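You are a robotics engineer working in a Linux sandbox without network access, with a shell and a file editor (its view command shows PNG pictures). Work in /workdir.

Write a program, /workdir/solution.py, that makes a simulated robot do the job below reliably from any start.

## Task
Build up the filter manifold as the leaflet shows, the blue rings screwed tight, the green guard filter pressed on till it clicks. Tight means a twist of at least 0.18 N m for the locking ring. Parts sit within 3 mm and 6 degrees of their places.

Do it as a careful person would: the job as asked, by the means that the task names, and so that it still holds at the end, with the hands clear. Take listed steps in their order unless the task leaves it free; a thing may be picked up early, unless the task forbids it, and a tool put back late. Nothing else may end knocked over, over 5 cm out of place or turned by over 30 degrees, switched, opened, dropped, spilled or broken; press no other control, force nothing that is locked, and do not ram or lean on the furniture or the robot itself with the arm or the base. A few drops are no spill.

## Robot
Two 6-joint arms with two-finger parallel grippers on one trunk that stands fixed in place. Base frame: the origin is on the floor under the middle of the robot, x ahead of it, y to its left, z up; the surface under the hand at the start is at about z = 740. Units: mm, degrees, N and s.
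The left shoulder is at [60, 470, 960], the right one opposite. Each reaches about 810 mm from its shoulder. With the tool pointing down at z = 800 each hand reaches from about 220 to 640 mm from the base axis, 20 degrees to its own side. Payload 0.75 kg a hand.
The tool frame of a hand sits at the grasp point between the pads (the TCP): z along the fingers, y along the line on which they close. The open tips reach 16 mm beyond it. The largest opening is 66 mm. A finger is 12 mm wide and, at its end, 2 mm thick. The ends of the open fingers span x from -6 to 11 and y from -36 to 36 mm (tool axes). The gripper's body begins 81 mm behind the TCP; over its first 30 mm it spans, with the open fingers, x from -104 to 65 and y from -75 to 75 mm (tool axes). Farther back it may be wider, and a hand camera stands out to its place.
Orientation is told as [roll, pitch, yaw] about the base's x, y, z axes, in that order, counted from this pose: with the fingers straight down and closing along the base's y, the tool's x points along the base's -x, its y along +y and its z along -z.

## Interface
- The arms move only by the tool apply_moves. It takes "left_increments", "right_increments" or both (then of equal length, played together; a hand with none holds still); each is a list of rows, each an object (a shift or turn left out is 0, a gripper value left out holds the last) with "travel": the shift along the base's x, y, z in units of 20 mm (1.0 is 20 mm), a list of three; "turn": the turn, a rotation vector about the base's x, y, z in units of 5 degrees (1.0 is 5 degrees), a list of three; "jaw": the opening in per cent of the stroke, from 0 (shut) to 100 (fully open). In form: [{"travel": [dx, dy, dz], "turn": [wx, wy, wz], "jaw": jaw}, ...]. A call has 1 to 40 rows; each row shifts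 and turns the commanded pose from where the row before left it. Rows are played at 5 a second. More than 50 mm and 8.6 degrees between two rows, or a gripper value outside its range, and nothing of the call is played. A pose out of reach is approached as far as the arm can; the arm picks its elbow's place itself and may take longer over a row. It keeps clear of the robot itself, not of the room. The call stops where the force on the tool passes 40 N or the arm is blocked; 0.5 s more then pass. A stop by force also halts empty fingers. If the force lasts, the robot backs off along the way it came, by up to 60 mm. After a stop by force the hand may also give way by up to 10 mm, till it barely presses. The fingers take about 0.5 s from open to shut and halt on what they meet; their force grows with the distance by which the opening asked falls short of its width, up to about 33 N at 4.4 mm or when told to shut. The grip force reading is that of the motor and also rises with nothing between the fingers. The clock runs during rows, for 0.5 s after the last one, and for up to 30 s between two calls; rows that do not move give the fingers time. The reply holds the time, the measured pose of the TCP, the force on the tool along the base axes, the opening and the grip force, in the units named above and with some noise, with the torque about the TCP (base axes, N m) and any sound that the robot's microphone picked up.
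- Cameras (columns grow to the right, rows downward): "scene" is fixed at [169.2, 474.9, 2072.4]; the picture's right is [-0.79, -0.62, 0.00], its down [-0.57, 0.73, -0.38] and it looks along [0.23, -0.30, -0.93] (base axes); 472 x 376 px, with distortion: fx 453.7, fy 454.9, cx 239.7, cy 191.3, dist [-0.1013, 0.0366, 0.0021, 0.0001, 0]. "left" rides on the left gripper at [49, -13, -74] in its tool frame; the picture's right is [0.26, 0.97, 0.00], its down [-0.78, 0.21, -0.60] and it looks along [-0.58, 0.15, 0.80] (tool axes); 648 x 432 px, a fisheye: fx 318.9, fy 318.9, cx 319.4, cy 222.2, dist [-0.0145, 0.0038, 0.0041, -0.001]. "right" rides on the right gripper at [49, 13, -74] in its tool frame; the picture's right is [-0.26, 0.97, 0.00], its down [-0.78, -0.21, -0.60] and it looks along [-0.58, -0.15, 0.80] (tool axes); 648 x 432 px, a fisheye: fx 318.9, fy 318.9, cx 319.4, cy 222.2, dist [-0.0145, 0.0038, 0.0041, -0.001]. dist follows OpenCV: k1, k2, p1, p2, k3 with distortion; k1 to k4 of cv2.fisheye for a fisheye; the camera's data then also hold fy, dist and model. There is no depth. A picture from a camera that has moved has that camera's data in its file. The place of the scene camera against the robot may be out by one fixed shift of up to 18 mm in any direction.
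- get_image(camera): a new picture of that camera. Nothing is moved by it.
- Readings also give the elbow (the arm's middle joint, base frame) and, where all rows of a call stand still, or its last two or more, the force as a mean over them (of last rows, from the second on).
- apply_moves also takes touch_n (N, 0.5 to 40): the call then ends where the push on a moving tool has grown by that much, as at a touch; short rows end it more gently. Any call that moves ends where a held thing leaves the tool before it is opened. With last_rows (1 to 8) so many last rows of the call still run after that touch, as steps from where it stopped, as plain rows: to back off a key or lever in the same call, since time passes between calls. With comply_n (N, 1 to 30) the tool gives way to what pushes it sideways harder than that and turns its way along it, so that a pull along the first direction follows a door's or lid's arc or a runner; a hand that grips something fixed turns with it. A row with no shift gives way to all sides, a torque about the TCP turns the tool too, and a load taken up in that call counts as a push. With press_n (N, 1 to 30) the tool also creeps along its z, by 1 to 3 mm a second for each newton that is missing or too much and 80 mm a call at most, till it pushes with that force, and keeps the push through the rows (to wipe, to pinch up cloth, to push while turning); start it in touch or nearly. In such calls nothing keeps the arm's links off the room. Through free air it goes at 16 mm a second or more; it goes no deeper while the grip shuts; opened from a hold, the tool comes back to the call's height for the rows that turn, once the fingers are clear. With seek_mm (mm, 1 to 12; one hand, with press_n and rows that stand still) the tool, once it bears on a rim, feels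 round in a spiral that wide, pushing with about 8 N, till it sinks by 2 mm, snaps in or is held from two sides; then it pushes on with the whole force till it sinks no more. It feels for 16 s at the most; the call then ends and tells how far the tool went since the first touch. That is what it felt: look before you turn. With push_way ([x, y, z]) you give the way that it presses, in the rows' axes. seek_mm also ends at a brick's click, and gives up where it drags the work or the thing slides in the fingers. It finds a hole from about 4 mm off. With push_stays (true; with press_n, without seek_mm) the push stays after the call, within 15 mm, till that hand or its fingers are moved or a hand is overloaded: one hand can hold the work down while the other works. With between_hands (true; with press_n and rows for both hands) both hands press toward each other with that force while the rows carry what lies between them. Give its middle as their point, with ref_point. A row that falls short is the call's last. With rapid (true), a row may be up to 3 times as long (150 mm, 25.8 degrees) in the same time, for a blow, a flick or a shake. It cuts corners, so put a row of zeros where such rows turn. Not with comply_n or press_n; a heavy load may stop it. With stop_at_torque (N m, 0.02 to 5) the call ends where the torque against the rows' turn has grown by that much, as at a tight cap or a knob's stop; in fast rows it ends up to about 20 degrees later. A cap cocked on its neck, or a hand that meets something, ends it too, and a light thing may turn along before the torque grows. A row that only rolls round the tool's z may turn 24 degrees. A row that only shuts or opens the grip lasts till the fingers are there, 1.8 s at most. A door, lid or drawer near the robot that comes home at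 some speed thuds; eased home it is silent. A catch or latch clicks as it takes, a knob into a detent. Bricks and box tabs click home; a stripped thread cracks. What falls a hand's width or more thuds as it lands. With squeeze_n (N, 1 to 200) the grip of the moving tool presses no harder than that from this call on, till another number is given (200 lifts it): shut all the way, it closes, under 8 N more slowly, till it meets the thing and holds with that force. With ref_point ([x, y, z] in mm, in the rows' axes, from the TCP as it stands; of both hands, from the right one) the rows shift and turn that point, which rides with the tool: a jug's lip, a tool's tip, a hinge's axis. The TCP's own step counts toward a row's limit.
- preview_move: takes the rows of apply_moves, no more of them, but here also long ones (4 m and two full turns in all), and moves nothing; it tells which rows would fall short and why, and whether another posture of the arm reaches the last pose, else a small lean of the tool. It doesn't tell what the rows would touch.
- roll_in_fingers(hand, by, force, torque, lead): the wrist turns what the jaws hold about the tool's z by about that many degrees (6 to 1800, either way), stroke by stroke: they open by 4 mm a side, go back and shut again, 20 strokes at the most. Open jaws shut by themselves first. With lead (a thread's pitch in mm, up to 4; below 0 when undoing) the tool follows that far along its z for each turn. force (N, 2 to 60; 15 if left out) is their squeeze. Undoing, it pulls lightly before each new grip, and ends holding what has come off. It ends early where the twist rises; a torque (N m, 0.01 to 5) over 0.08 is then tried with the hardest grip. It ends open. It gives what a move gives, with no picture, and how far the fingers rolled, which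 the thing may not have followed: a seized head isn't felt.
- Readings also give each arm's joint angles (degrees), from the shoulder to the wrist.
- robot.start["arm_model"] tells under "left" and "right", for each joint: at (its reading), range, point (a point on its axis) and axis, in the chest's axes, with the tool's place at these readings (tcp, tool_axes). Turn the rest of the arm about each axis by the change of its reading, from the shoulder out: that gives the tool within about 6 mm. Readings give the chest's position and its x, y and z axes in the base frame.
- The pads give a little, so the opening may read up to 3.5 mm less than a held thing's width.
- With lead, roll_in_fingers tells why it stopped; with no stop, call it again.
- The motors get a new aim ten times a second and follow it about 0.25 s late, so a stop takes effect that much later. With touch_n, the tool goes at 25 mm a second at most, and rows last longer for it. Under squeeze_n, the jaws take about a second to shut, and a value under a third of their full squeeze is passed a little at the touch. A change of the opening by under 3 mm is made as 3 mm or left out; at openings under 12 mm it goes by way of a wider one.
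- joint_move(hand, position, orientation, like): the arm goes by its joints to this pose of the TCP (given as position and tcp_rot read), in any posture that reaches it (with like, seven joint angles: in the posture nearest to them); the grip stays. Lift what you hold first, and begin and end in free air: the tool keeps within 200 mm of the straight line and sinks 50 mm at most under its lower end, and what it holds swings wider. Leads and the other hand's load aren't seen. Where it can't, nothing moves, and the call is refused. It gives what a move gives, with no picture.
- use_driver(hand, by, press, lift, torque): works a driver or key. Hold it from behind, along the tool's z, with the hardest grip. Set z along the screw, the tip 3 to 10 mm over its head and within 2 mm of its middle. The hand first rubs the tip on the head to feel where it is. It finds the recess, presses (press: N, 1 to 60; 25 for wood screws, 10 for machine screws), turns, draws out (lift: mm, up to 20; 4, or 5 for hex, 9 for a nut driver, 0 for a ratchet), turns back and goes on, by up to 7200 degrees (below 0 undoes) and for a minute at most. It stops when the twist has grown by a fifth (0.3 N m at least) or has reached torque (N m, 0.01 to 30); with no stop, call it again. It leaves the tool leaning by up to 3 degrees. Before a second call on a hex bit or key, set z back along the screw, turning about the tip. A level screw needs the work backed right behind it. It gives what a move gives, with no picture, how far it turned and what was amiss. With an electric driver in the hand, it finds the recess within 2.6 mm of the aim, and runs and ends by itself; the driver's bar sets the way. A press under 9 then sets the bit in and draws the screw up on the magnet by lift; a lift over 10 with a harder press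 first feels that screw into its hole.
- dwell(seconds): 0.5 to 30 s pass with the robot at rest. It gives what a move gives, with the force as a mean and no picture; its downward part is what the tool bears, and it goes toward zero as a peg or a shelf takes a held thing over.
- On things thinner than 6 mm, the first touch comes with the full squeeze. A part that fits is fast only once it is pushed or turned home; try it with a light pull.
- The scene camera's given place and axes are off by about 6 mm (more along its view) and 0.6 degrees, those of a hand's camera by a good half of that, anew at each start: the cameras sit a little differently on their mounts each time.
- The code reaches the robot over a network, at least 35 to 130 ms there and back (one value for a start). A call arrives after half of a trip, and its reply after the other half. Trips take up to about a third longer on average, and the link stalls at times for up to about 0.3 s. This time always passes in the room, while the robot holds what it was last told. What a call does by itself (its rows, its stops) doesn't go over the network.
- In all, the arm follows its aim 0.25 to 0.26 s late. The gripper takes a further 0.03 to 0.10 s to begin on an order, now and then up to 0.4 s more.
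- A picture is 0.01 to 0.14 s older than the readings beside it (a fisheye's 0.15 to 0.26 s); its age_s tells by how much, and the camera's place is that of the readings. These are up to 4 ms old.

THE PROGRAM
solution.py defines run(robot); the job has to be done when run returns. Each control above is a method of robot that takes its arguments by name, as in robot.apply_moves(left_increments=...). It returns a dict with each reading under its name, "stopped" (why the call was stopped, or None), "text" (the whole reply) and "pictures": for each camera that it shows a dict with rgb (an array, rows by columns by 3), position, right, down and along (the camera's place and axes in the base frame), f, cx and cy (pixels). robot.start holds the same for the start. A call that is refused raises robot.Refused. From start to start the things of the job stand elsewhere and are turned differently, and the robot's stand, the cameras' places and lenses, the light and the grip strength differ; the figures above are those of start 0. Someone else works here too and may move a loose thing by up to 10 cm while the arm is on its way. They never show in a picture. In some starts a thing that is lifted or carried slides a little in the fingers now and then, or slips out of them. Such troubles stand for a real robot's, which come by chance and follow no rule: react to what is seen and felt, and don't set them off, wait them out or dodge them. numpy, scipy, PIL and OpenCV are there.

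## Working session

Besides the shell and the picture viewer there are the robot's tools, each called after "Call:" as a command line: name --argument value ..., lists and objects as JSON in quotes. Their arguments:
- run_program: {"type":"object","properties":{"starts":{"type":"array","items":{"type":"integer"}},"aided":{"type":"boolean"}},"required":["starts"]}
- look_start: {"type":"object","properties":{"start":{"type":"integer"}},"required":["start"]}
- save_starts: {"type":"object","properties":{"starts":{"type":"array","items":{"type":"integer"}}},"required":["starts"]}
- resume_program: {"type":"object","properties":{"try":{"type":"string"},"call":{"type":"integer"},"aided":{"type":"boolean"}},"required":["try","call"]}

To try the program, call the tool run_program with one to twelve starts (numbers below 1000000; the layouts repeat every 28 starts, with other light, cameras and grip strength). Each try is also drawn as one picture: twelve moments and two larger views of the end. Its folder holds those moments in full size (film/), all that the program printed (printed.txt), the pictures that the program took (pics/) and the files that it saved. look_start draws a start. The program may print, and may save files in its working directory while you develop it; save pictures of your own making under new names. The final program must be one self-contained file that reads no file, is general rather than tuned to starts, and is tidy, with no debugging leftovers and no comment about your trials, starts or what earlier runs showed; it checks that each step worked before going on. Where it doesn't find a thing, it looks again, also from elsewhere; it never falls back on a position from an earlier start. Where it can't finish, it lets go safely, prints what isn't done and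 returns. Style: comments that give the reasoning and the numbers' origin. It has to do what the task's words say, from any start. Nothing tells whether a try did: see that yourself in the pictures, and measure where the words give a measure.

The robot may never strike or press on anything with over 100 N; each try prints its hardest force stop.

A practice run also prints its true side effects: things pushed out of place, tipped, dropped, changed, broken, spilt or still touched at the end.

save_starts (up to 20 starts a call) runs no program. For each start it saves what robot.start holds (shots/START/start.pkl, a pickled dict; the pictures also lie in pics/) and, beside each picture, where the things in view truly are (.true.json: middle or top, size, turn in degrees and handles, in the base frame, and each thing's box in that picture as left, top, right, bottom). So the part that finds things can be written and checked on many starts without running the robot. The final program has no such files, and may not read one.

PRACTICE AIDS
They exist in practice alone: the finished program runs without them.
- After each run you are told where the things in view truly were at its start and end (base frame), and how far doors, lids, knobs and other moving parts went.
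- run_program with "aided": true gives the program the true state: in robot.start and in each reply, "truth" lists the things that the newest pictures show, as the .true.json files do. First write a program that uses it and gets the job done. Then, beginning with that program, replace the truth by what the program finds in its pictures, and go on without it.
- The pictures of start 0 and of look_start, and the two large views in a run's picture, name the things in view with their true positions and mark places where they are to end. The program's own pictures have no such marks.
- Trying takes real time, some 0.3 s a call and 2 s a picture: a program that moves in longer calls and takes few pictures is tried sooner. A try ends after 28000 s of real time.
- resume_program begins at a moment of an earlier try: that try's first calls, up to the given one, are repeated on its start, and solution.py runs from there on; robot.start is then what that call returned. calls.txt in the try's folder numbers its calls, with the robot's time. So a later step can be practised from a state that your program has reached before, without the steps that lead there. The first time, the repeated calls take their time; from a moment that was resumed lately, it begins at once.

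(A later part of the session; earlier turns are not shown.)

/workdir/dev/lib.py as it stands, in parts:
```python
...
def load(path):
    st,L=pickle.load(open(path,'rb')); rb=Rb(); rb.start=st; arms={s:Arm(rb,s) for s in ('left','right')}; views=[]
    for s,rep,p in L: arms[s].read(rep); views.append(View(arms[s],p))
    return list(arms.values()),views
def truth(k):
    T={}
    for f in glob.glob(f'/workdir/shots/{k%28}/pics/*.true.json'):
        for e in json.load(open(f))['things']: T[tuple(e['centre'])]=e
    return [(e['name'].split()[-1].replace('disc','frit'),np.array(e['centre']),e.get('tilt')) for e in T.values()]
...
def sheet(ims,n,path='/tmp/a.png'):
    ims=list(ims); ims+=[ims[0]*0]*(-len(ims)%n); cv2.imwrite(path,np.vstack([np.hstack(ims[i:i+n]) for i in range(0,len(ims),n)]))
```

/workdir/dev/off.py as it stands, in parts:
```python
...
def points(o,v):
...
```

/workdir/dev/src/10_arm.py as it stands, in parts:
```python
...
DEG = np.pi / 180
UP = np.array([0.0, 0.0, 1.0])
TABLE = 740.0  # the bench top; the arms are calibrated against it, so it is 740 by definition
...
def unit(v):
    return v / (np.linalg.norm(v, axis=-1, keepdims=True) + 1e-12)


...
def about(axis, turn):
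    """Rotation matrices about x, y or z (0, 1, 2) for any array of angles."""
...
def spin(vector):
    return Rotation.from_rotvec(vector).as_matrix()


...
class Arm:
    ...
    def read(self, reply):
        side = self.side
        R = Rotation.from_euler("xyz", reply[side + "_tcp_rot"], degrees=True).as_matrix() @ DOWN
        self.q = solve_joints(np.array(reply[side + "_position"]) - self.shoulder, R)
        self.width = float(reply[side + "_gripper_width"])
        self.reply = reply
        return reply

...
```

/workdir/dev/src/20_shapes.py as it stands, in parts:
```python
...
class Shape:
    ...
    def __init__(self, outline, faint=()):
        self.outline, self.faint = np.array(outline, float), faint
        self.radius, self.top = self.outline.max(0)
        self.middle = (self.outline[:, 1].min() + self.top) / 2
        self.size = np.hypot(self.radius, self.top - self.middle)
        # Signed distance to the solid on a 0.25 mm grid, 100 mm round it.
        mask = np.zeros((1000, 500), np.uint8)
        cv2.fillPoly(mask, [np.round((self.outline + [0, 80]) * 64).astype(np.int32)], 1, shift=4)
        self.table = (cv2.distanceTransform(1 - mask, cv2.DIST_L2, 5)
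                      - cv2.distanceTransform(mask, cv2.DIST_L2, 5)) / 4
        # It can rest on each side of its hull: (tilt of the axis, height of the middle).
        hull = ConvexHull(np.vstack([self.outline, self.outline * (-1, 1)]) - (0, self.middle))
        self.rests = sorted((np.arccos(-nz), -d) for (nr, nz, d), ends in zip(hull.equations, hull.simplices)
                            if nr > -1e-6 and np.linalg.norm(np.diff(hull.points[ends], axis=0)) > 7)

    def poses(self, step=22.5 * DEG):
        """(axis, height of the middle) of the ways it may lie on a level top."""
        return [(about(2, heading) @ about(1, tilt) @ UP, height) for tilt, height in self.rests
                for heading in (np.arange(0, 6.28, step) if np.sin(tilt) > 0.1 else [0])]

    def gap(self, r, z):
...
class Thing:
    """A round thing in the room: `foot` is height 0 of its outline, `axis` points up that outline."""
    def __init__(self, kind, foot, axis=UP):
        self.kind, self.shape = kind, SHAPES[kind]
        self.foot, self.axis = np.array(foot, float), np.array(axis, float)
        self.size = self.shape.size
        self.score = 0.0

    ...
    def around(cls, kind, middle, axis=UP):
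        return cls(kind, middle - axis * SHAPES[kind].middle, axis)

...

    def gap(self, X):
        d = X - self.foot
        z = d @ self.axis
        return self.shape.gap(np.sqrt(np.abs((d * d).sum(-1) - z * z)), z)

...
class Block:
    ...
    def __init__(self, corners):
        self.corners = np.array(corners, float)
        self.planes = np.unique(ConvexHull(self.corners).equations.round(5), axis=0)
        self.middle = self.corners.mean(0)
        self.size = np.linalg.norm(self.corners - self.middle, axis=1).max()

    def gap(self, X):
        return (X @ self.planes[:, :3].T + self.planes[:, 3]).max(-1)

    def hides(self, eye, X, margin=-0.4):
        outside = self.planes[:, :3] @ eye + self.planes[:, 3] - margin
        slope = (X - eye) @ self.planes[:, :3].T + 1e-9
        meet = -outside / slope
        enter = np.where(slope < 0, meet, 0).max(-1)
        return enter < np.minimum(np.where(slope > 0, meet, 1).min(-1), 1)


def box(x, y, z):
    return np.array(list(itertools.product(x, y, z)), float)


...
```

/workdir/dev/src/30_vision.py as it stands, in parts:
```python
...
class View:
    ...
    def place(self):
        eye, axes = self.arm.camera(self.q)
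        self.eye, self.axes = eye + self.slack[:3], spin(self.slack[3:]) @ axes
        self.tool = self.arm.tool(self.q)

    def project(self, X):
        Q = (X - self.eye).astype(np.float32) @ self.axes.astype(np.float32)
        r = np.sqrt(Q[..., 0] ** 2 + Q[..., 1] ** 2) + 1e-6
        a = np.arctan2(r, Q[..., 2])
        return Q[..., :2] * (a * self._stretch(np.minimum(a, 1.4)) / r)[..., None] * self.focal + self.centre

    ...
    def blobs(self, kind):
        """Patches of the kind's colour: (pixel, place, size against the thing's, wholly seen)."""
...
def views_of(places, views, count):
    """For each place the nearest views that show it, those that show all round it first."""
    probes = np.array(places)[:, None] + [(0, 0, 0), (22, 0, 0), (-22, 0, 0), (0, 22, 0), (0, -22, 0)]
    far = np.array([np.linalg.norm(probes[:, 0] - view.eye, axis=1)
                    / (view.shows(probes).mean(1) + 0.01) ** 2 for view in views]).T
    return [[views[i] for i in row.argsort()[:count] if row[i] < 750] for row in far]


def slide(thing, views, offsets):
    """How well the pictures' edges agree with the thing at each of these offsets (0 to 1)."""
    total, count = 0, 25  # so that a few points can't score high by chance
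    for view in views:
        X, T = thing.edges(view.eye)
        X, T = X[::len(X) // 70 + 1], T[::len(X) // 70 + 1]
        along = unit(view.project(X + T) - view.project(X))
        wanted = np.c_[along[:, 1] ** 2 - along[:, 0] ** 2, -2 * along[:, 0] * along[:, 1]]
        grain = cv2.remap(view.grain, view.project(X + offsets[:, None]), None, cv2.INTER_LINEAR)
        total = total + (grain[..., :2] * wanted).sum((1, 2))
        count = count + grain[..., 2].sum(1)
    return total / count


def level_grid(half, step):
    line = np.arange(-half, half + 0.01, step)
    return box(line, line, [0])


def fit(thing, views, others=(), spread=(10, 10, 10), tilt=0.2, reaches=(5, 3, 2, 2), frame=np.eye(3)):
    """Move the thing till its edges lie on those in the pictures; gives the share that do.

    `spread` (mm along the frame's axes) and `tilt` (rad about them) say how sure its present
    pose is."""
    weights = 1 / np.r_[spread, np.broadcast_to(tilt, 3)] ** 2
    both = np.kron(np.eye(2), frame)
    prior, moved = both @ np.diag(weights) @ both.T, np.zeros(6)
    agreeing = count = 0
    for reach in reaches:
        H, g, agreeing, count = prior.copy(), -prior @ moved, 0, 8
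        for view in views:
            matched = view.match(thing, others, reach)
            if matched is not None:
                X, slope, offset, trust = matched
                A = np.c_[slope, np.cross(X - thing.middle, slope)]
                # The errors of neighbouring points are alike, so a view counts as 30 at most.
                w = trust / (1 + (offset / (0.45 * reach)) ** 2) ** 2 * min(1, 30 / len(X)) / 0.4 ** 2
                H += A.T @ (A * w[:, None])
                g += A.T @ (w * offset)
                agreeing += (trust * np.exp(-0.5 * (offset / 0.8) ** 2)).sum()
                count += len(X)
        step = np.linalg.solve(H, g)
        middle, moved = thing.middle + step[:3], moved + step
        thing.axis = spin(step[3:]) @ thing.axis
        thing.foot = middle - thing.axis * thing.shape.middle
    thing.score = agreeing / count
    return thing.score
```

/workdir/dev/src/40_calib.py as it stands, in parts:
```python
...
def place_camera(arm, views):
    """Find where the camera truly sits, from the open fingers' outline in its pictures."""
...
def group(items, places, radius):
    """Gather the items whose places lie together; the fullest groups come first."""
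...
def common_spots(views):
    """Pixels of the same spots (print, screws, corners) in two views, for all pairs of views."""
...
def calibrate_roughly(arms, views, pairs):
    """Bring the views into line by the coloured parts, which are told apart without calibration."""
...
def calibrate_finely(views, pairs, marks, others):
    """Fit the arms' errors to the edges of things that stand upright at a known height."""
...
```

```bash
cd /workdir; ls runs; ls start0/pics shots/0/pics; cat shots/0/pics/000_scene.true.json | head -c 3000
```

```text
003_start3
004_start13
005_start0
006_start0
007_start0
008_start0
009_start0
010_start0
011_start0
011_start31
011_start35
011_start41
shots/0/pics:
000_left.json
000_left.png
000_left.true.json
000_right.json
000_right.png
000_right.true.json
000_scene.json
000_scene.png
000_scene.true.json

start0/pics:
000_left.json
000_left.png
000_right.json
000_right.png
000_scene.json
000_scene.png
{"time_s": 0.0, "things": [{"name": "rubber bung", "centre": [670.0, 311.0, 754.0], "size": [42.0, 42.0, 28.0], "yaw": 127.0, "tilt": 0, "foot_top_z": [740.0, 768.0], "box": [131, 213, 146, 228]}, {"name": "filter head", "centre": [770.0, 306.0, 773.0], "size": [50.0, 50.0, 66.0], "yaw": -19.0, "tilt": 0, "foot_top_z": [740.0, 806.0], "box": [104, 187, 123, 206]}, {"name": "frit disc", "centre": [364.0, 165.0, 757.0], "size": [36.0, 36.0, 6.0], "yaw": -90.0, "tilt": 0, "foot_top_z": [754.0, 760.0], "box": [247, 239, 255, 251]}, {"name": "filter funnel", "centre": [615.0, -9.0, 771.0], "size": [49.0, 49.0, 62.0], "yaw": 128.0, "tilt": 0, "foot_top_z": [740.0, 802.0], "box": [213, 144, 228, 165]}, {"name": "funnel lid", "centre": [534.0, -273.0, 752.0], "size": [50.0, 50.0, 25.0], "yaw": -50.0, "tilt": 0, "foot_top_z": [740.0, 765.0], "box": [280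, 109, 295, 124]}, {"name": "rubber bung", "centre": [523.0, 434.0, 754.0], "size": [42.0, 42.0, 28.0], "yaw": -124.0, "tilt": 0, "foot_top_z": [740.0, 768.0], "box": [140, 275, 155, 290]}, {"name": "filter head", "centre": [528.0, 48.0, 773.0], "size": [50.0, 50.0, 66.0], "yaw": 162.0, "tilt": 0, "foot_top_z": [740.0, 806.0], "box": [221, 171, 238, 182]}, {"name": "frit disc", "centre": [364.0, 95.0, 757.0], "size": [36.0, 36.0, 6.0], "yaw": -90.0, "tilt": 0, "foot_top_z": [754.0, 760.0], "box": [257, 221, 269, 233]}, {"name": "filter funnel", "centre": [502.0, -143.0, 771.0], "size": [49.0, 49.0, 62.0], "yaw": 122.0, "tilt": 0, "foot_top_z": [740.0, 802.0], "box": [265, 134, 281, 156]}, {"name": "funnel lid", "centre": [375.0, -168.0, 752.0], "size": [50.0, 50.0, 25.0], "yaw": -68.0, "tilt": 0, "foot_top_z": [740.0, 765.0], "box": [301, 157, 317, 173]}, {"name": "rubber bung", "centre": [346.0, 271.0, 754.0], "size": [42.0, 42.0, 28.0], "yaw": -153.0, "tilt": 0, "foot_top_z": [740.0, 768.0], "box": [224, 269, 235, 285]}, {"name": "filter head", "centre": [596.0, 177.0, 779.0], "size": [50.0, 50.0, 66.0], "yaw": -140.0, "tilt": 1, "foot_top_z": [745.0, 812.0], "box": [176, 190, 194, 207]}, {"name": "frit disc", "centre": [364.0, 25.0, 757.0], "size": [36.0, 36.0, 6.0], "yaw": -90.0, "tilt": 0, "foot_top_z": [754.0, 760.0], "box": [271, 204, 283, 216]}, {"name": "filter funnel", "centre": [361.0, -78.0, 771.0], "size": [49.0, 49.0, 62.0], "yaw": 122.0, "tilt": 0, "foot_top_z": [740.0, 802.0], "box": [289, 174, 306, 196]}, {"name": "funnel lid", "centre": [391.0, -267.0, 752.0], "size": [50.0, 50.0, 25.0], "yaw": -102.0, "tilt": 0, "foot_top_z": [740.0, 765.0], "box": [314, 134, 329, 148]}, {"name": "locking ring", "centre": [430.0, 322.0, 748.0], "size": [59.0, 59.0, 17.0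], "yaw": 24.0, "tilt": 0, "foot_top_z": [740.0, 757.0], "box": [186, 262, 208, 284]}]}
```

View /workdir/start0/pics/000_scene.png

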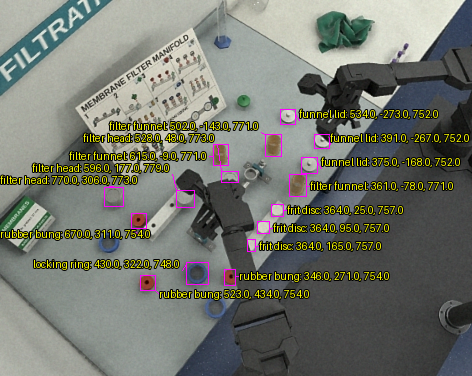

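View /workdir/start0/pics/000_left.png

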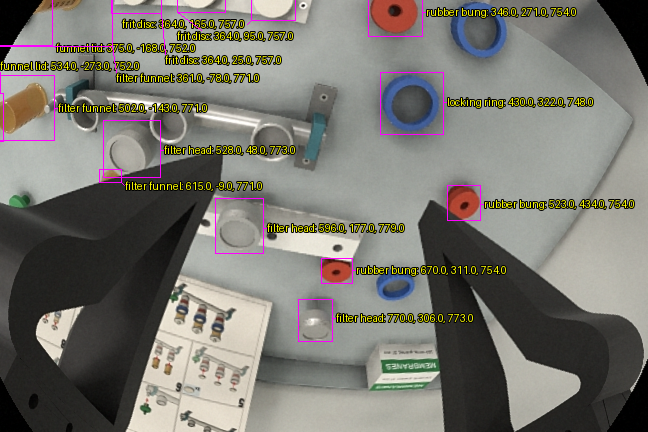

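```bash
cd /workdir; cat > /tmp/v.py <<'E'
exec(open('/workdir/dev/lib.py').read())
arms,views=load('runs/011_start0/log.pkl')
sheet([v.rgb[::-1,::-1,::-1] for v in [views[i] for i in (3,4,6,7,13,14)]],2)
E
python3 /tmp/v.py; ls runs/011_start0 runs/006_start0; ls pics | head
```

```text
runs/006_start0:
calls.txt
film
film.png
log.pkl
pics
printed.txt
solution.py

runs/011_start0:
calls.txt
film
film.png
log.pkl
pics
printed.txt
solution.py
```

View /tmp/a.png

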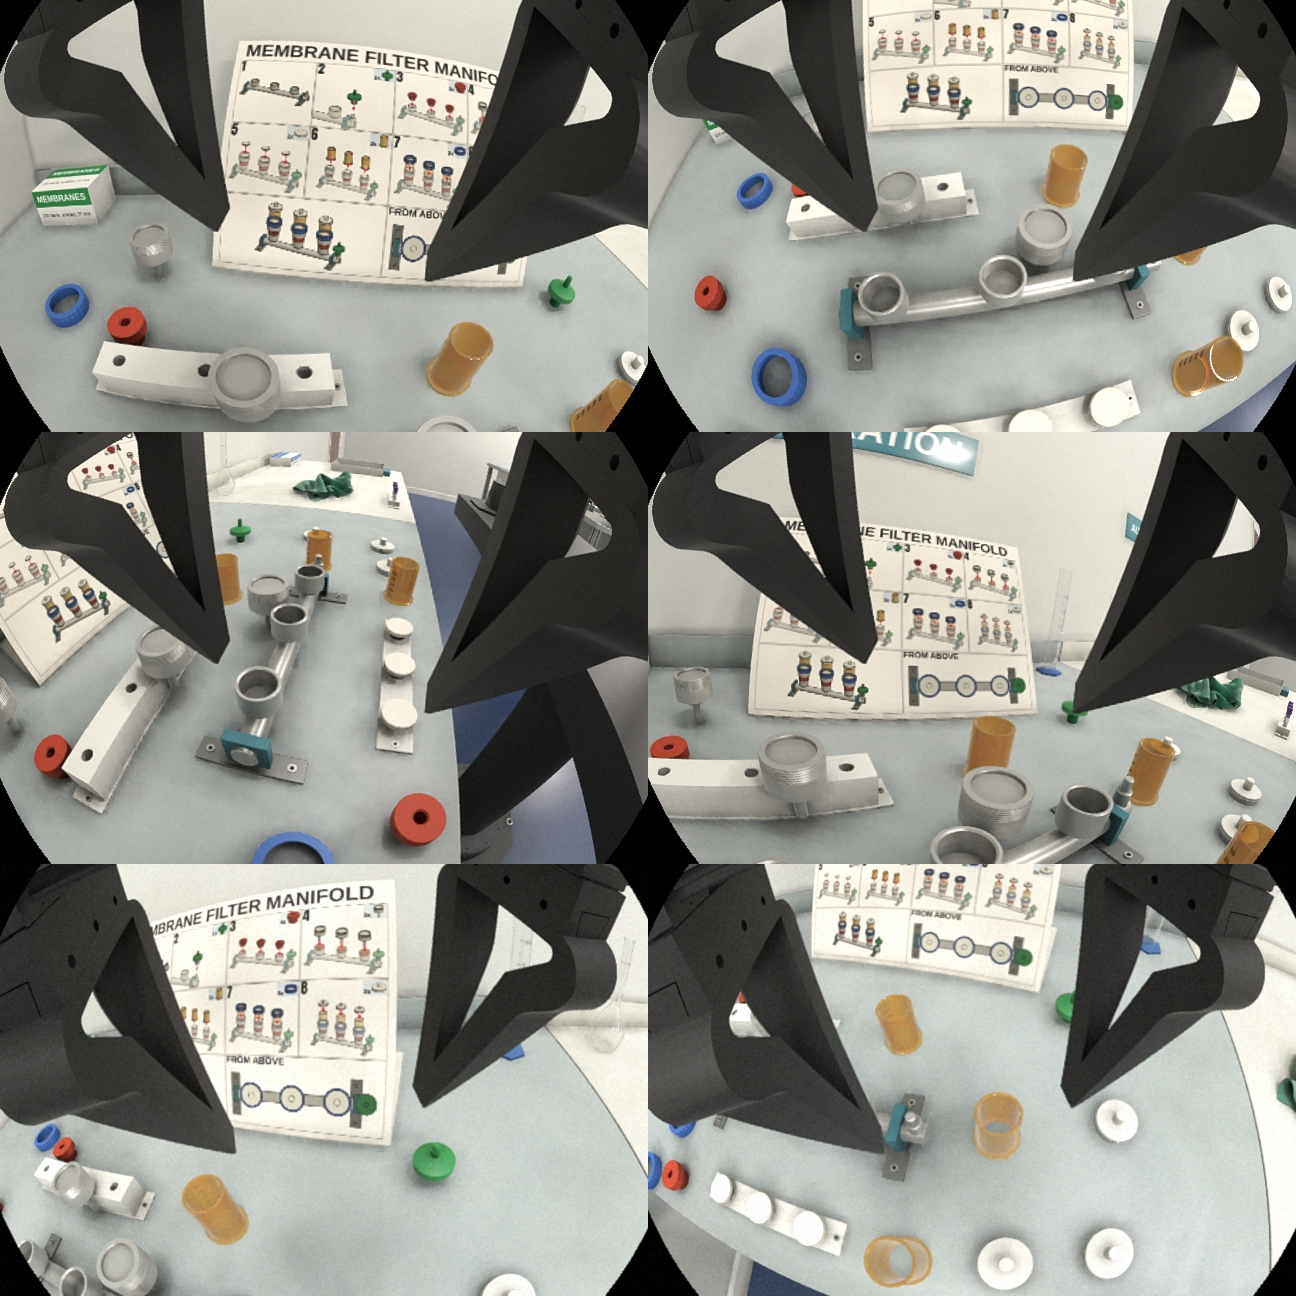

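```bash
cd /workdir; python3 - <<'E'
import re
p='dev/src/20_shapes.py'; s=open(p).read()
s=s.replace('''        self.rests = sorted((np.arccos(-nz), -d) for (nr, nz, d), ends in zip(hull.equations, hull.simplices)
                            if nr > -1e-6 and np.linalg.norm(np.diff(hull.points[ends], axis=0)) > 7)

    def poses(self, step=22.5 * DEG):
        """(axis, height of the middle) of the ways it may lie on a level top."""
        return [(about(2, heading) @ about(1, tilt) @ UP, height) for tilt, height in self.rests
                for heading in (np.arange(0, 6.28, step) if np.sin(tilt) > 0.1 else [0])]
''','''        self.rests = sorted(np.arccos(-nz) for (nr, nz, _), ends in zip(hull.equations, hull.simplices)
                            if nr > -1e-6 and np.linalg.norm(np.diff(hull.points[ends], axis=0)) > 7)

    def poses(self, tilts, step=22.5 * DEG):
        """(axis, height of the middle) when it touches a level top with its axis so tilted."""
        r, z = self.outline.T
        return [(about(2, heading) @ about(1, tilt) @ UP,
                 (r * np.sin(tilt) - (z - self.middle) * np.cos(tilt)).max())
                for tilt in tilts for heading in (np.arange(0, 6.28, step) if np.sin(tilt) > 0.1 else [0])]
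''').replace("(tilt of the axis, height of the middle).","these are the tilts of the axis.")
s=s.replace('''    def gap(self, X):
        d = X - self.foot
''','''    def move(self, shift, turn=np.eye(3)):
        middle, self.axis = self.middle + shift, turn @ self.axis
        self.foot = middle - self.axis * self.shape.middle

    def gap(self, X):
        d = X - self.foot
''')
s=s.replace('''        self.size = np.linalg.norm(self.corners - self.middle, axis=1).max()

''','''        self.size = np.linalg.norm(self.corners - self.middle, axis=1).max()

    def move(self, shift, turn=np.eye(3)):
        self.__init__(self.middle + shift + (self.corners - self.middle) @ turn.T)

    def edges(self, eye):
        on = np.abs(self.corners @ self.planes[:, :3].T + self.planes[:, 3]) < 0.05
        facing, X, T = self.planes[:, :3] @ eye + self.planes[:, 3] > 0, [], []
        for (a, on_a), (b, on_b) in itertools.combinations(zip(self.corners, on), 2):
            if (on_a & on_b).sum() > 1 and (on_a & on_b & facing).any():
                count = int(np.linalg.norm(b - a) / 5) + 1
                X += list(np.linspace(a, b, 2 * count + 1)[1::2])
                T += [unit(b - a)] * count
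        return np.reshape(X, (-1, 3)), np.reshape(T, (-1, 3))

''').replace("np.unique(ConvexHull(self.corners).equations.round(5), axis=0)","ConvexHull(self.corners).equations\n        alike = np.abs(self.planes[:, None] - self.planes).max(2) < 1e-4\n        self.planes = self.planes[np.unique(alike.argmax(0))]")
open(p,'w').write(s)
p='dev/src/30_vision.py'; s=open(p).read()
s=s.replace('''        middle, moved = thing.middle + step[:3], moved + step
        thing.axis = spin(step[3:]) @ thing.axis
        thing.foot = middle - thing.axis * thing.shape.middle
''','''        thing.move(step[:3], spin(step[3:]))
        moved += step
''')
s=s.replace('''        X, T = X[::len(X) // 70 + 1], T[::len(X) // 70 + 1]
        along = unit(view.project(X + T) - view.project(X))
        wanted = np.c_[along[:, 1] ** 2 - along[:, 0] ** 2, -2 * along[:, 0] * along[:, 1]]
        grain = cv2.remap(view.grain, view.project(X + offsets[:, None]), None, cv2.INTER_LINEAR)
        total = total + (grain[..., :2] * wanted).sum((1, 2))
        count = count + grain[..., 2].sum(1)
''','''        X, T = X[::len(X) // 60 + 1], T[::len(X) // 60 + 1]
        along = unit(view.project(X + T) - view.project(X))
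        wanted = np.zeros((len(X), 3, 2), np.float32)
        wanted[:, :2, 0] = np.c_[along[:, 1] ** 2 - along[:, 0] ** 2, -2 * along[:, 0] * along[:, 1]]
        wanted[:, 2, 1] = 1
        grain = cv2.remap(view.grain, view.project(X + offsets[:, None]), None, cv2.INTER_LINEAR)
        agreeing, shown = (grain.reshape(len(offsets), -1) @ wanted.reshape(-1, 2)).T
        total, count = total + agreeing, count + shown
''')
open(p,'w').write(s)
E
cat > /tmp/prep.py <<'E'
exec(open('/workdir/dev/lib.py').read())
for k in (0,31,41,35):
    arms,views=load(f'runs/011_start{k}/log.pkl')
    for a in arms: place_camera(a,[v for v in views if v.arm is a])
    pairs=common_spots(views); calibrate_roughly(arms,views,pairs)
    pickle.dump(([ (a.error,a.expected) for a in arms],[v.slack for v in views]),open(f'/tmp/cal{k}.pkl','wb'))
E
time python3 /tmp/prep.py
cat >> dev/lib.py <<'E'
def loadcal(k,name='cal'):
    arms,views=load(f'/workdir/runs/011_start{k}/log.pkl'); E,S=pickle.load(open(f'/tmp/{name}{k}.pkl','rb'))[:2]
    for a,(e,x) in zip(arms,E): a.error,a.expected=e,x
    for v,s in zip(views,S): v.slack=s; v.place()
    return arms,views
E
python3 - <<'E'
import cv2,numpy as np
ims=[cv2.imread(f'/workdir/shots/{k}/pics/000_scene.png') for k in range(1,13)]
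ims=[cv2.resize(i,(472,376)) for i in ims]
cv2.imwrite('/tmp/a.png',np.vstack([np.hstack(ims[i:i+3]) for i in range(0,12,3)]))
E
```

```text
real	0m29.753s
user	0m41.034s
sys	0m2.663s
```

View /tmp/a.png

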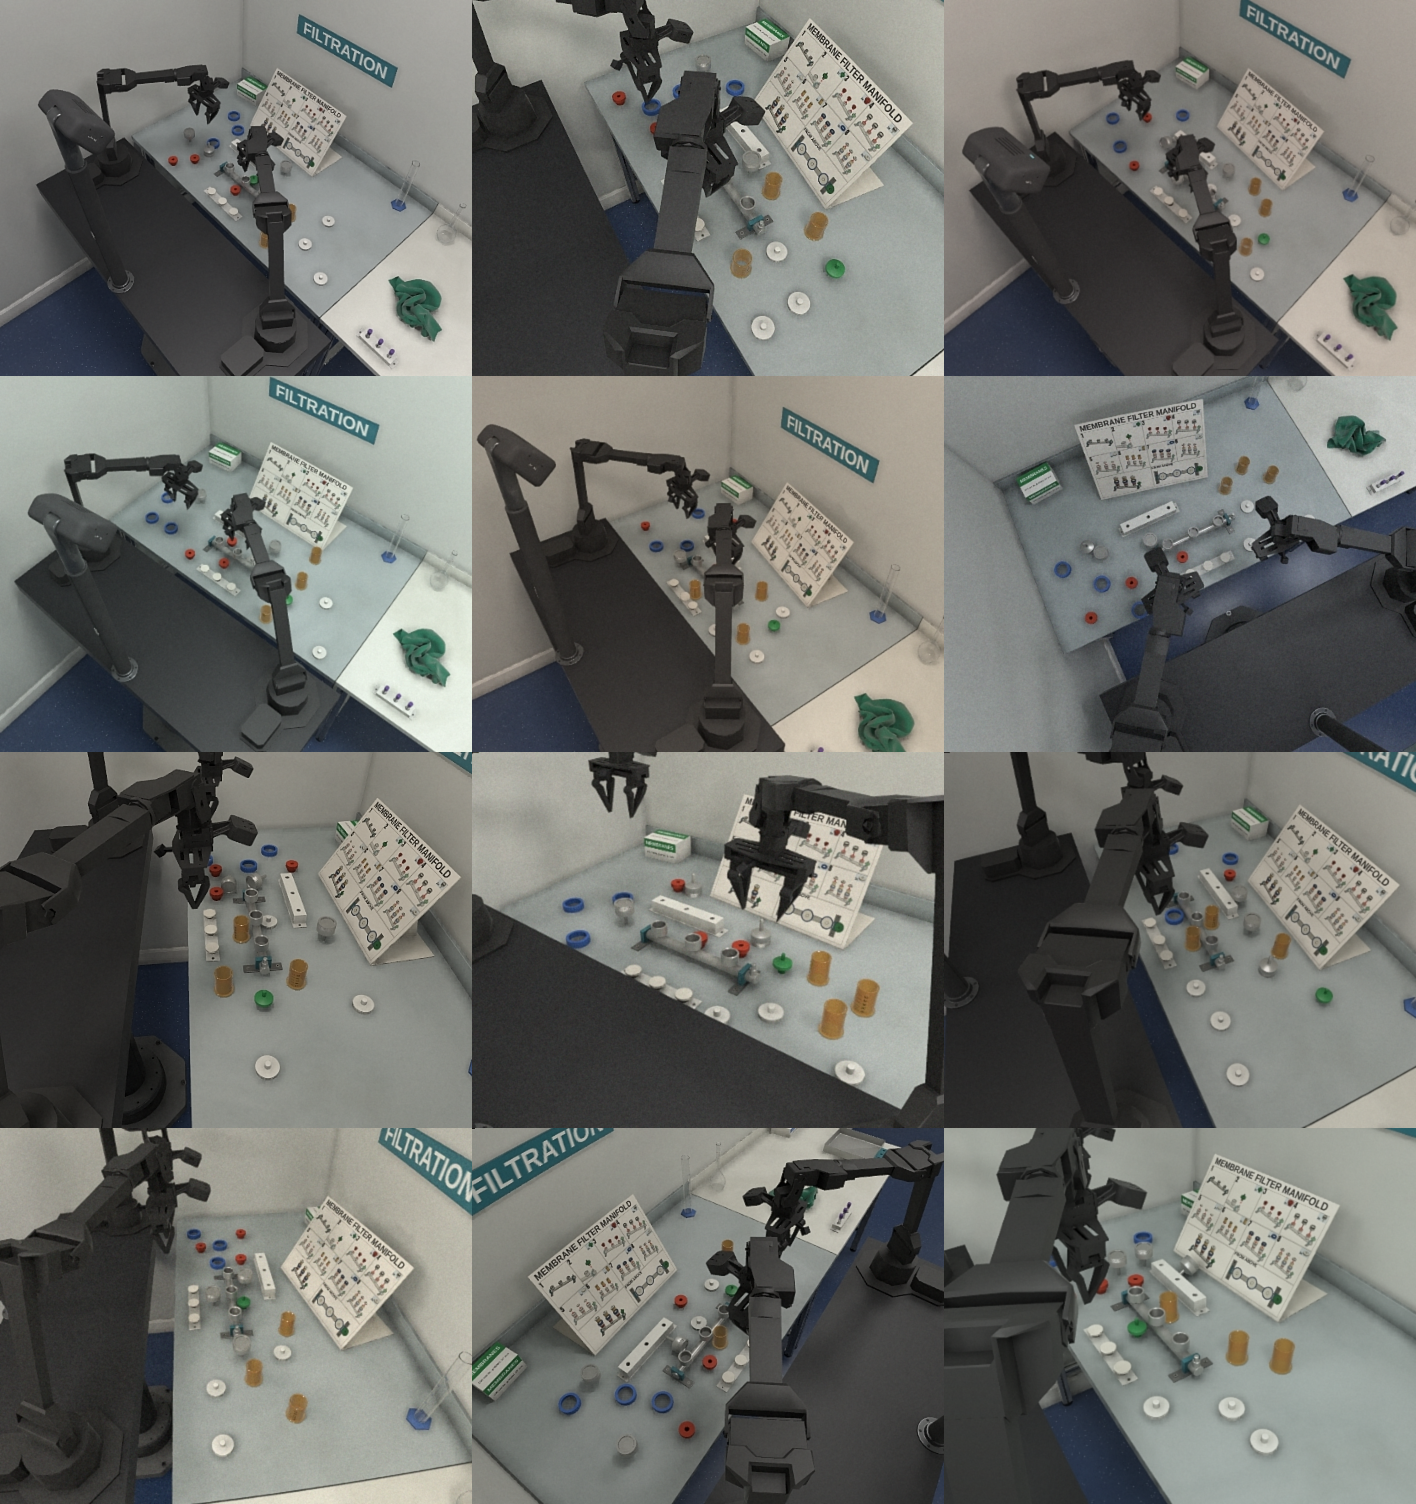

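```bash
cd /workdir; cat > dev/src/45_find.py <<'E'
# ----------------------------------------------------------------------------- finding things

CELL = 45.0
SURE = 0.55  # true things show 0.6 to 0.9 of their edges, chance likenesses 0.5 at most


def candidates(kind, poses, places, views, keep):
    """The best matches of the kind in these poses (axis, height) round the places, fitted."""
    grid, found, best = level_grid(CELL / 2, 3), [], []
    for place, seen_by in zip(places, views_of(places, views, 4) if len(places) else ()):
        for axis, height in poses if seen_by else ():
            thing = Thing.around(kind, np.r_[place[:2], TABLE + height], axis)
            scores = slide(thing, seen_by, grid)
            thing.move(grid[scores.argmax()])
            found.append((scores.max(), thing))
    for _, thing in sorted(found, key=lambda entry: -entry[0]):
        if len(best) < keep and not any(np.linalg.norm(thing.middle - other.middle) < 8
                                        and thing.axis @ other.axis > 0.85 for other in best):
            best.append(thing)
    return best


def busy_cells(views, known):
    """Squares of the bench that show edges which no known thing accounts for."""
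    cells = box(np.arange(215, 850, CELL), np.arange(-630, 640, CELL), [TABLE + 20])
    grid, edges = level_grid(CELL / 2 + 10, 3), {}
    for view in views:
        edges[view] = np.linalg.norm(view.grain[..., :2], axis=2)
        for thing in known:
            X = thing.edges(view.eye)[0]
            X = X[unit(X - view.eye) @ view.axes[:, 2] > 0.3]
            if len(X):
                hull = cv2.convexHull(view.project(X).round().astype(np.int32))
                cv2.polylines(cv2.fillConvexPoly(edges[view], hull, 0), [hull], True, 0, 5)
    return [cell for cell, seen_by in zip(cells, views_of(cells, views, 4)) if seen_by and np.median(
        [cv2.remap(edges[view], view.project(cell + grid)[None], None, cv2.INTER_NEAREST).mean()
         for view in seen_by]) > 0.06]


def blob_places(kind, views):
    places = [place for view in views for _, place, size, _ in view.blobs(kind) if 0.4 < size < 2.0]
    return [np.mean(members, 0) for members in group(places, places, 18)]


def clash(a, b):
    """Whether two things would take up the same room."""
    return min(a.gap(b.middle), b.gap(a.middle)) < 8 or np.linalg.norm(a.middle - b.middle) < 25


def accept(found, views, known, most, tilt):
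    """Fit the candidates; gives those that are surely there, `most[kind]` of a kind at most."""
    for thing in found:
        fit(thing, views_of([thing.middle], views, 6)[0], known, spread=(10, 10, 3), tilt=tilt)
    taken = []
    for thing in sorted(found, key=lambda thing: -thing.score):
        if (thing.score > SURE and not any(clash(thing, other) for other in known + taken)
                and sum(other.kind == thing.kind for other in taken) < most[thing.kind]):
            taken.append(thing)
    return taken
E
cat > /tmp/t1.py <<'E'
exec(open('/workdir/dev/lib.py').read())
for k in map(int,sys.argv[1:]):
    arms,views=loadcal(k); t0=time.time()
    known=[]
    for kind in COLOURS:
        known+=accept(candidates(kind,SHAPES[kind].poses([0]),blob_places(kind,views),views,6),views,known,{kind:1 if kind=='guard' else 3},0.01)
    print('col',time.time()-t0); cells=busy_cells(views,known); print(len(cells),time.time()-t0)
    found=[]
    for kind,h in (('cup',SHAPES['cup'].middle),('lid',12.5),('frit',17),('head',33)):
        found+=candidates(kind,[(UP,h)],cells,views,6)
    known+=accept(found,views,known,dict(cup=3,lid=3,frit=3,head=3),0.01); print('rest',time.time()-t0)
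    marks=[t for t in known if t.kind!='head']
    for t in marks: t.level=TABLE+(14 if t.kind=='frit' else 0); t.axis=UP
    pairs=common_spots(views); calibrate_finely(views,pairs,marks,known); print('fine',time.time()-t0)
    T=truth(k)
    for t in known:
        s0=t.score; f0=t.foot.copy(); fit(t,views_of([t.middle],views,6)[0],known,spread=(10,10,3),tilt=0.01)
        e=[(t.middle-c) for n,c,_ in T if n==t.kind]; e=min(e,key=np.linalg.norm) if e else None
        print(t.kind,t.foot,'%.2f %.2f'%(s0,t.score),t.foot-f0,e)
    pickle.dump(([ (a.error,a.expected) for a in arms],[v.slack for v in views],[(t.kind,t.foot,t.axis) for t in known]),open(f'/tmp/fine{k}.pkl','wb'))
E
python3 /tmp/t1.py 0 31
```

```text
col 3.5635387897491455
430 4.42315673828125
rest 11.408419609069824
fine 14.811413049697876
bung [346.44 270.48 739.77] 0.82 0.87 [ 0.1   0.17 -0.04] [ 0.38 -0.63 -0.23]
bung [526.83 430.79 739.19] 0.80 0.86 [-0.01  0.05 -0.11] [ 3.86 -3.21 -0.81]
bung [671.9  305.55 739.47] 0.73 0.75 [-0.18  0.04 -0.1 ] [ 2.02 -5.48 -0.53]
funnel [ 497.37 -147.29  739.99] 0.75 0.77 [ 0.11  0.09 -0.09] [-4.74 -4.27 -0.01]
funnel [357.07 -80.06 739.98] 0.73 0.79 [0.03 0.12 0.03] [-3.96 -2.15 -0.02]
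funnel [613.02 -14.79 739.52] 0.71 0.78 [0.11 0.03 0.06] [-2.07 -5.83 -0.48]
guard [ 675.19 -225.25  740.25] 0.79 0.86 [-0.2   0.    0.06] None
ring [328.46 364.08 740.34] 0.83 0.85 [0.02 0.02 0.09] [-101.53   42.05    0.84]
ring [700.25 410.5  739.96] 0.82 0.84 [ 0.06  0.05 -0.01] [270.23  88.47   0.46]
ring [432.   320.24 740.24] 0.78 0.83 [ 0.02  0.12 -0.01] [ 1.97 -1.81  0.74]
cup [489.15 191.85 740.24] 0.78 0.79 [0.45 0.3  0.1 ] None
lid [ 527.2  -277.37  740.16] 0.76 0.79 [-0.03  0.05  0.14] [-6.91 -4.36  0.66]
lid [ 384.61 -269.87  740.15] 0.75 0.82 [0.02 0.06 0.03] [-6.41 -2.92  0.65]
lid [ 370.09 -170.97  740.03] 0.75 0.82 [0.02 0.05 0.02] [-4.96 -3.05  0.53]
cup [487.9   91.15 740.01] 0.69 0.76 [ 0.32 -0.35 -0.13] None
head [770.48 298.18 739.35] 0.66 0.60 [1.84 1.17 0.58] [ 0.62 -7.64 -0.65]
head [525.49  44.11 739.86] 0.64 0.73 [0.67 0.41 0.34] [-2.13 -4.1  -0.14]
frit [363.13 163.19 753.91] 0.64 0.70 [ 0.03 -0.02 -0.12] [-0.89 -1.82 -0.09]
cup [485.84  -8.32 740.07] 0.63 0.74 [-0.13  0.5   0.  ] None
frit [362.18  92.94 753.85] 0.62 0.67 [-0.02 -0.24 -0.21] [-1.82 -2.08 -0.15]
frit [361.2   22.72 753.65] 0.59 0.66 [-0.05  0.04 -0.09] [-2.8  -2.31 -0.35]
head [595.86 172.27 742.35] 0.55 0.49 [ 0.78  0.39 -0.06] [ 0.45 -4.65 -3.65]
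col 2.3672165870666504
422 2.787205457687378
rest 9.000851154327393
fine 13.429028034210205
bung [540.91 433.94 739.19] 0.81 0.86 [ 0.15  0.14 -0.28] [-1.08 -3.09 -0.81]
bung [324.29 274.8  739.55] 0.80 0.84 [ 0.03  0.12 -0.32] [-2.75 -2.25 -0.45]
bung [478.34 111.43 739.55] 0.68 0.84 [-0.19  0.13 -0.07] [ 151.45 -165.66   -0.45]
funnel [ 548.21 -243.04  740.06] 0.75 0.80 [-0.05 -0.06  0.04] [-6.83 -4.    0.06]
funnel [ 594.13 -149.69  740.09] 0.74 0.77 [ 0.07 -0.    0.15] [-6.   -4.74  0.09]
funnel [ 369.15 -299.1   740.06] 0.70 0.80 [ 0.12 -0.09  0.04] [-6.94 -3.01  0.06]
guard [ 442.02 -323.17  740.53] 0.76 0.82 [-0.31  0.32 -0.08] None
ring [668.09 336.22 739.85] 0.82 0.85 [ 0.12  0.02 -0.09] [ 233.06 -214.82    0.34]
ring [351.91 401.86 740.31] 0.82 0.84 [-0.03  0.09  0.11] [-2.1  -2.2   0.81]
ring [434.06 549.49 739.98] 0.80 0.83 [ 0.    0.09 -0.08] [-0.94 -1.54  0.48]
lid [ 323.73 -394.67  739.98] 0.81 0.82 [-0.02  0.06 -0.03] [-7.24 -3.75  0.48]
lid [ 429.85 -187.83  739.83] 0.71 0.80 [ 0.01  0.02 -0.01] [-6.16 -3.85  0.33]
head [566.45 -30.65 739.93] 0.67 0.76 [ 0.45 -1.24  0.44] [-4.24 -4.71 -0.07]
cup [433.83 -57.98 740.09] 0.65 0.71 [-0.04  0.53 -0.18] None
cup [435.06  41.36 740.29] 0.65 0.74 [ 0.34 -0.18 -0.02] None
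frit [309.02 -27.84 753.95] 0.64 0.66 [ 0.1  -0.17  0.  ] [-4.98 -2.87 -0.05]
cup [435.72 141.32 740.01] 0.62 0.76 [ 0.17 -0.24  0.02] None
head [394.23  89.96 740.23] 0.62 0.75 [ 0.01 -0.38  0.67] [-3.8  -2.92  0.23]
frit [310.19  52.05 753.77] 0.61 0.70 [-0.12  0.12 -0.08] [-4.8  -2.99 -0.23]
frit [310.11 112.55 753.94] 0.60 0.71 [ 0.11  0.05 -0.09] [-3.89 -2.46 -0.06]
```

```bash
cd /workdir; cat > /tmp/t2.py <<'E'
exec(open('/workdir/dev/lib.py').read())
k=0
arms,views=loadcal(k,'fine'); known=[Thing(*t) for t in pickle.load(open(f'/tmp/fine{k}.pkl','rb'))[2]]
cups=sorted([t for t in known if t.kind=='cup'],key=lambda t:t.foot[1])
o=np.mean([c.foot for c in cups],0); o[2]=740; y=unit((cups[2].foot-cups[0].foot)*(1,1,0)); F=np.array([np.cross(y,UP),y,UP]).T
# rectified views at given heights
def rect(v,z,x0=-170,x1=180,y0=-200,y1=240,s=2):
    xs,ys=np.meshgrid(np.arange(x1,x0,-1/s),np.arange(y1,y0,-1/s),indexing='ij')
    X=o+np.dstack([xs,ys,0*xs+z])@F.T
    im=cv2.remap(v.rgb[...,::-1].copy(),v.project(X),None,cv2.INTER_CUBIC)
    for gx in range(-150,180,50): cv2.line(im,(0,int((x1-gx)*s)),(im.shape[1],int((x1-gx)*s)),(0,0,255),1); cv2.putText(im,str(gx),(2,int((x1-gx)*s)-2),0,.4,(0,0,255))
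    for gy in range(-200,240,50): cv2.line(im,(int((y1-gy)*s),0),(int((y1-gy)*s),im.shape[0]),(0,0,255),1); cv2.putText(im,str(gy),(int((y1-gy)*s)+2,12),0,.4,(0,0,255))
    return im
sheet([rect(views[4],3),rect(views[5],3),rect(views[6],3),rect(views[4],36)],2)
E
python3 /tmp/t2.py
```

```text
(no output)
```

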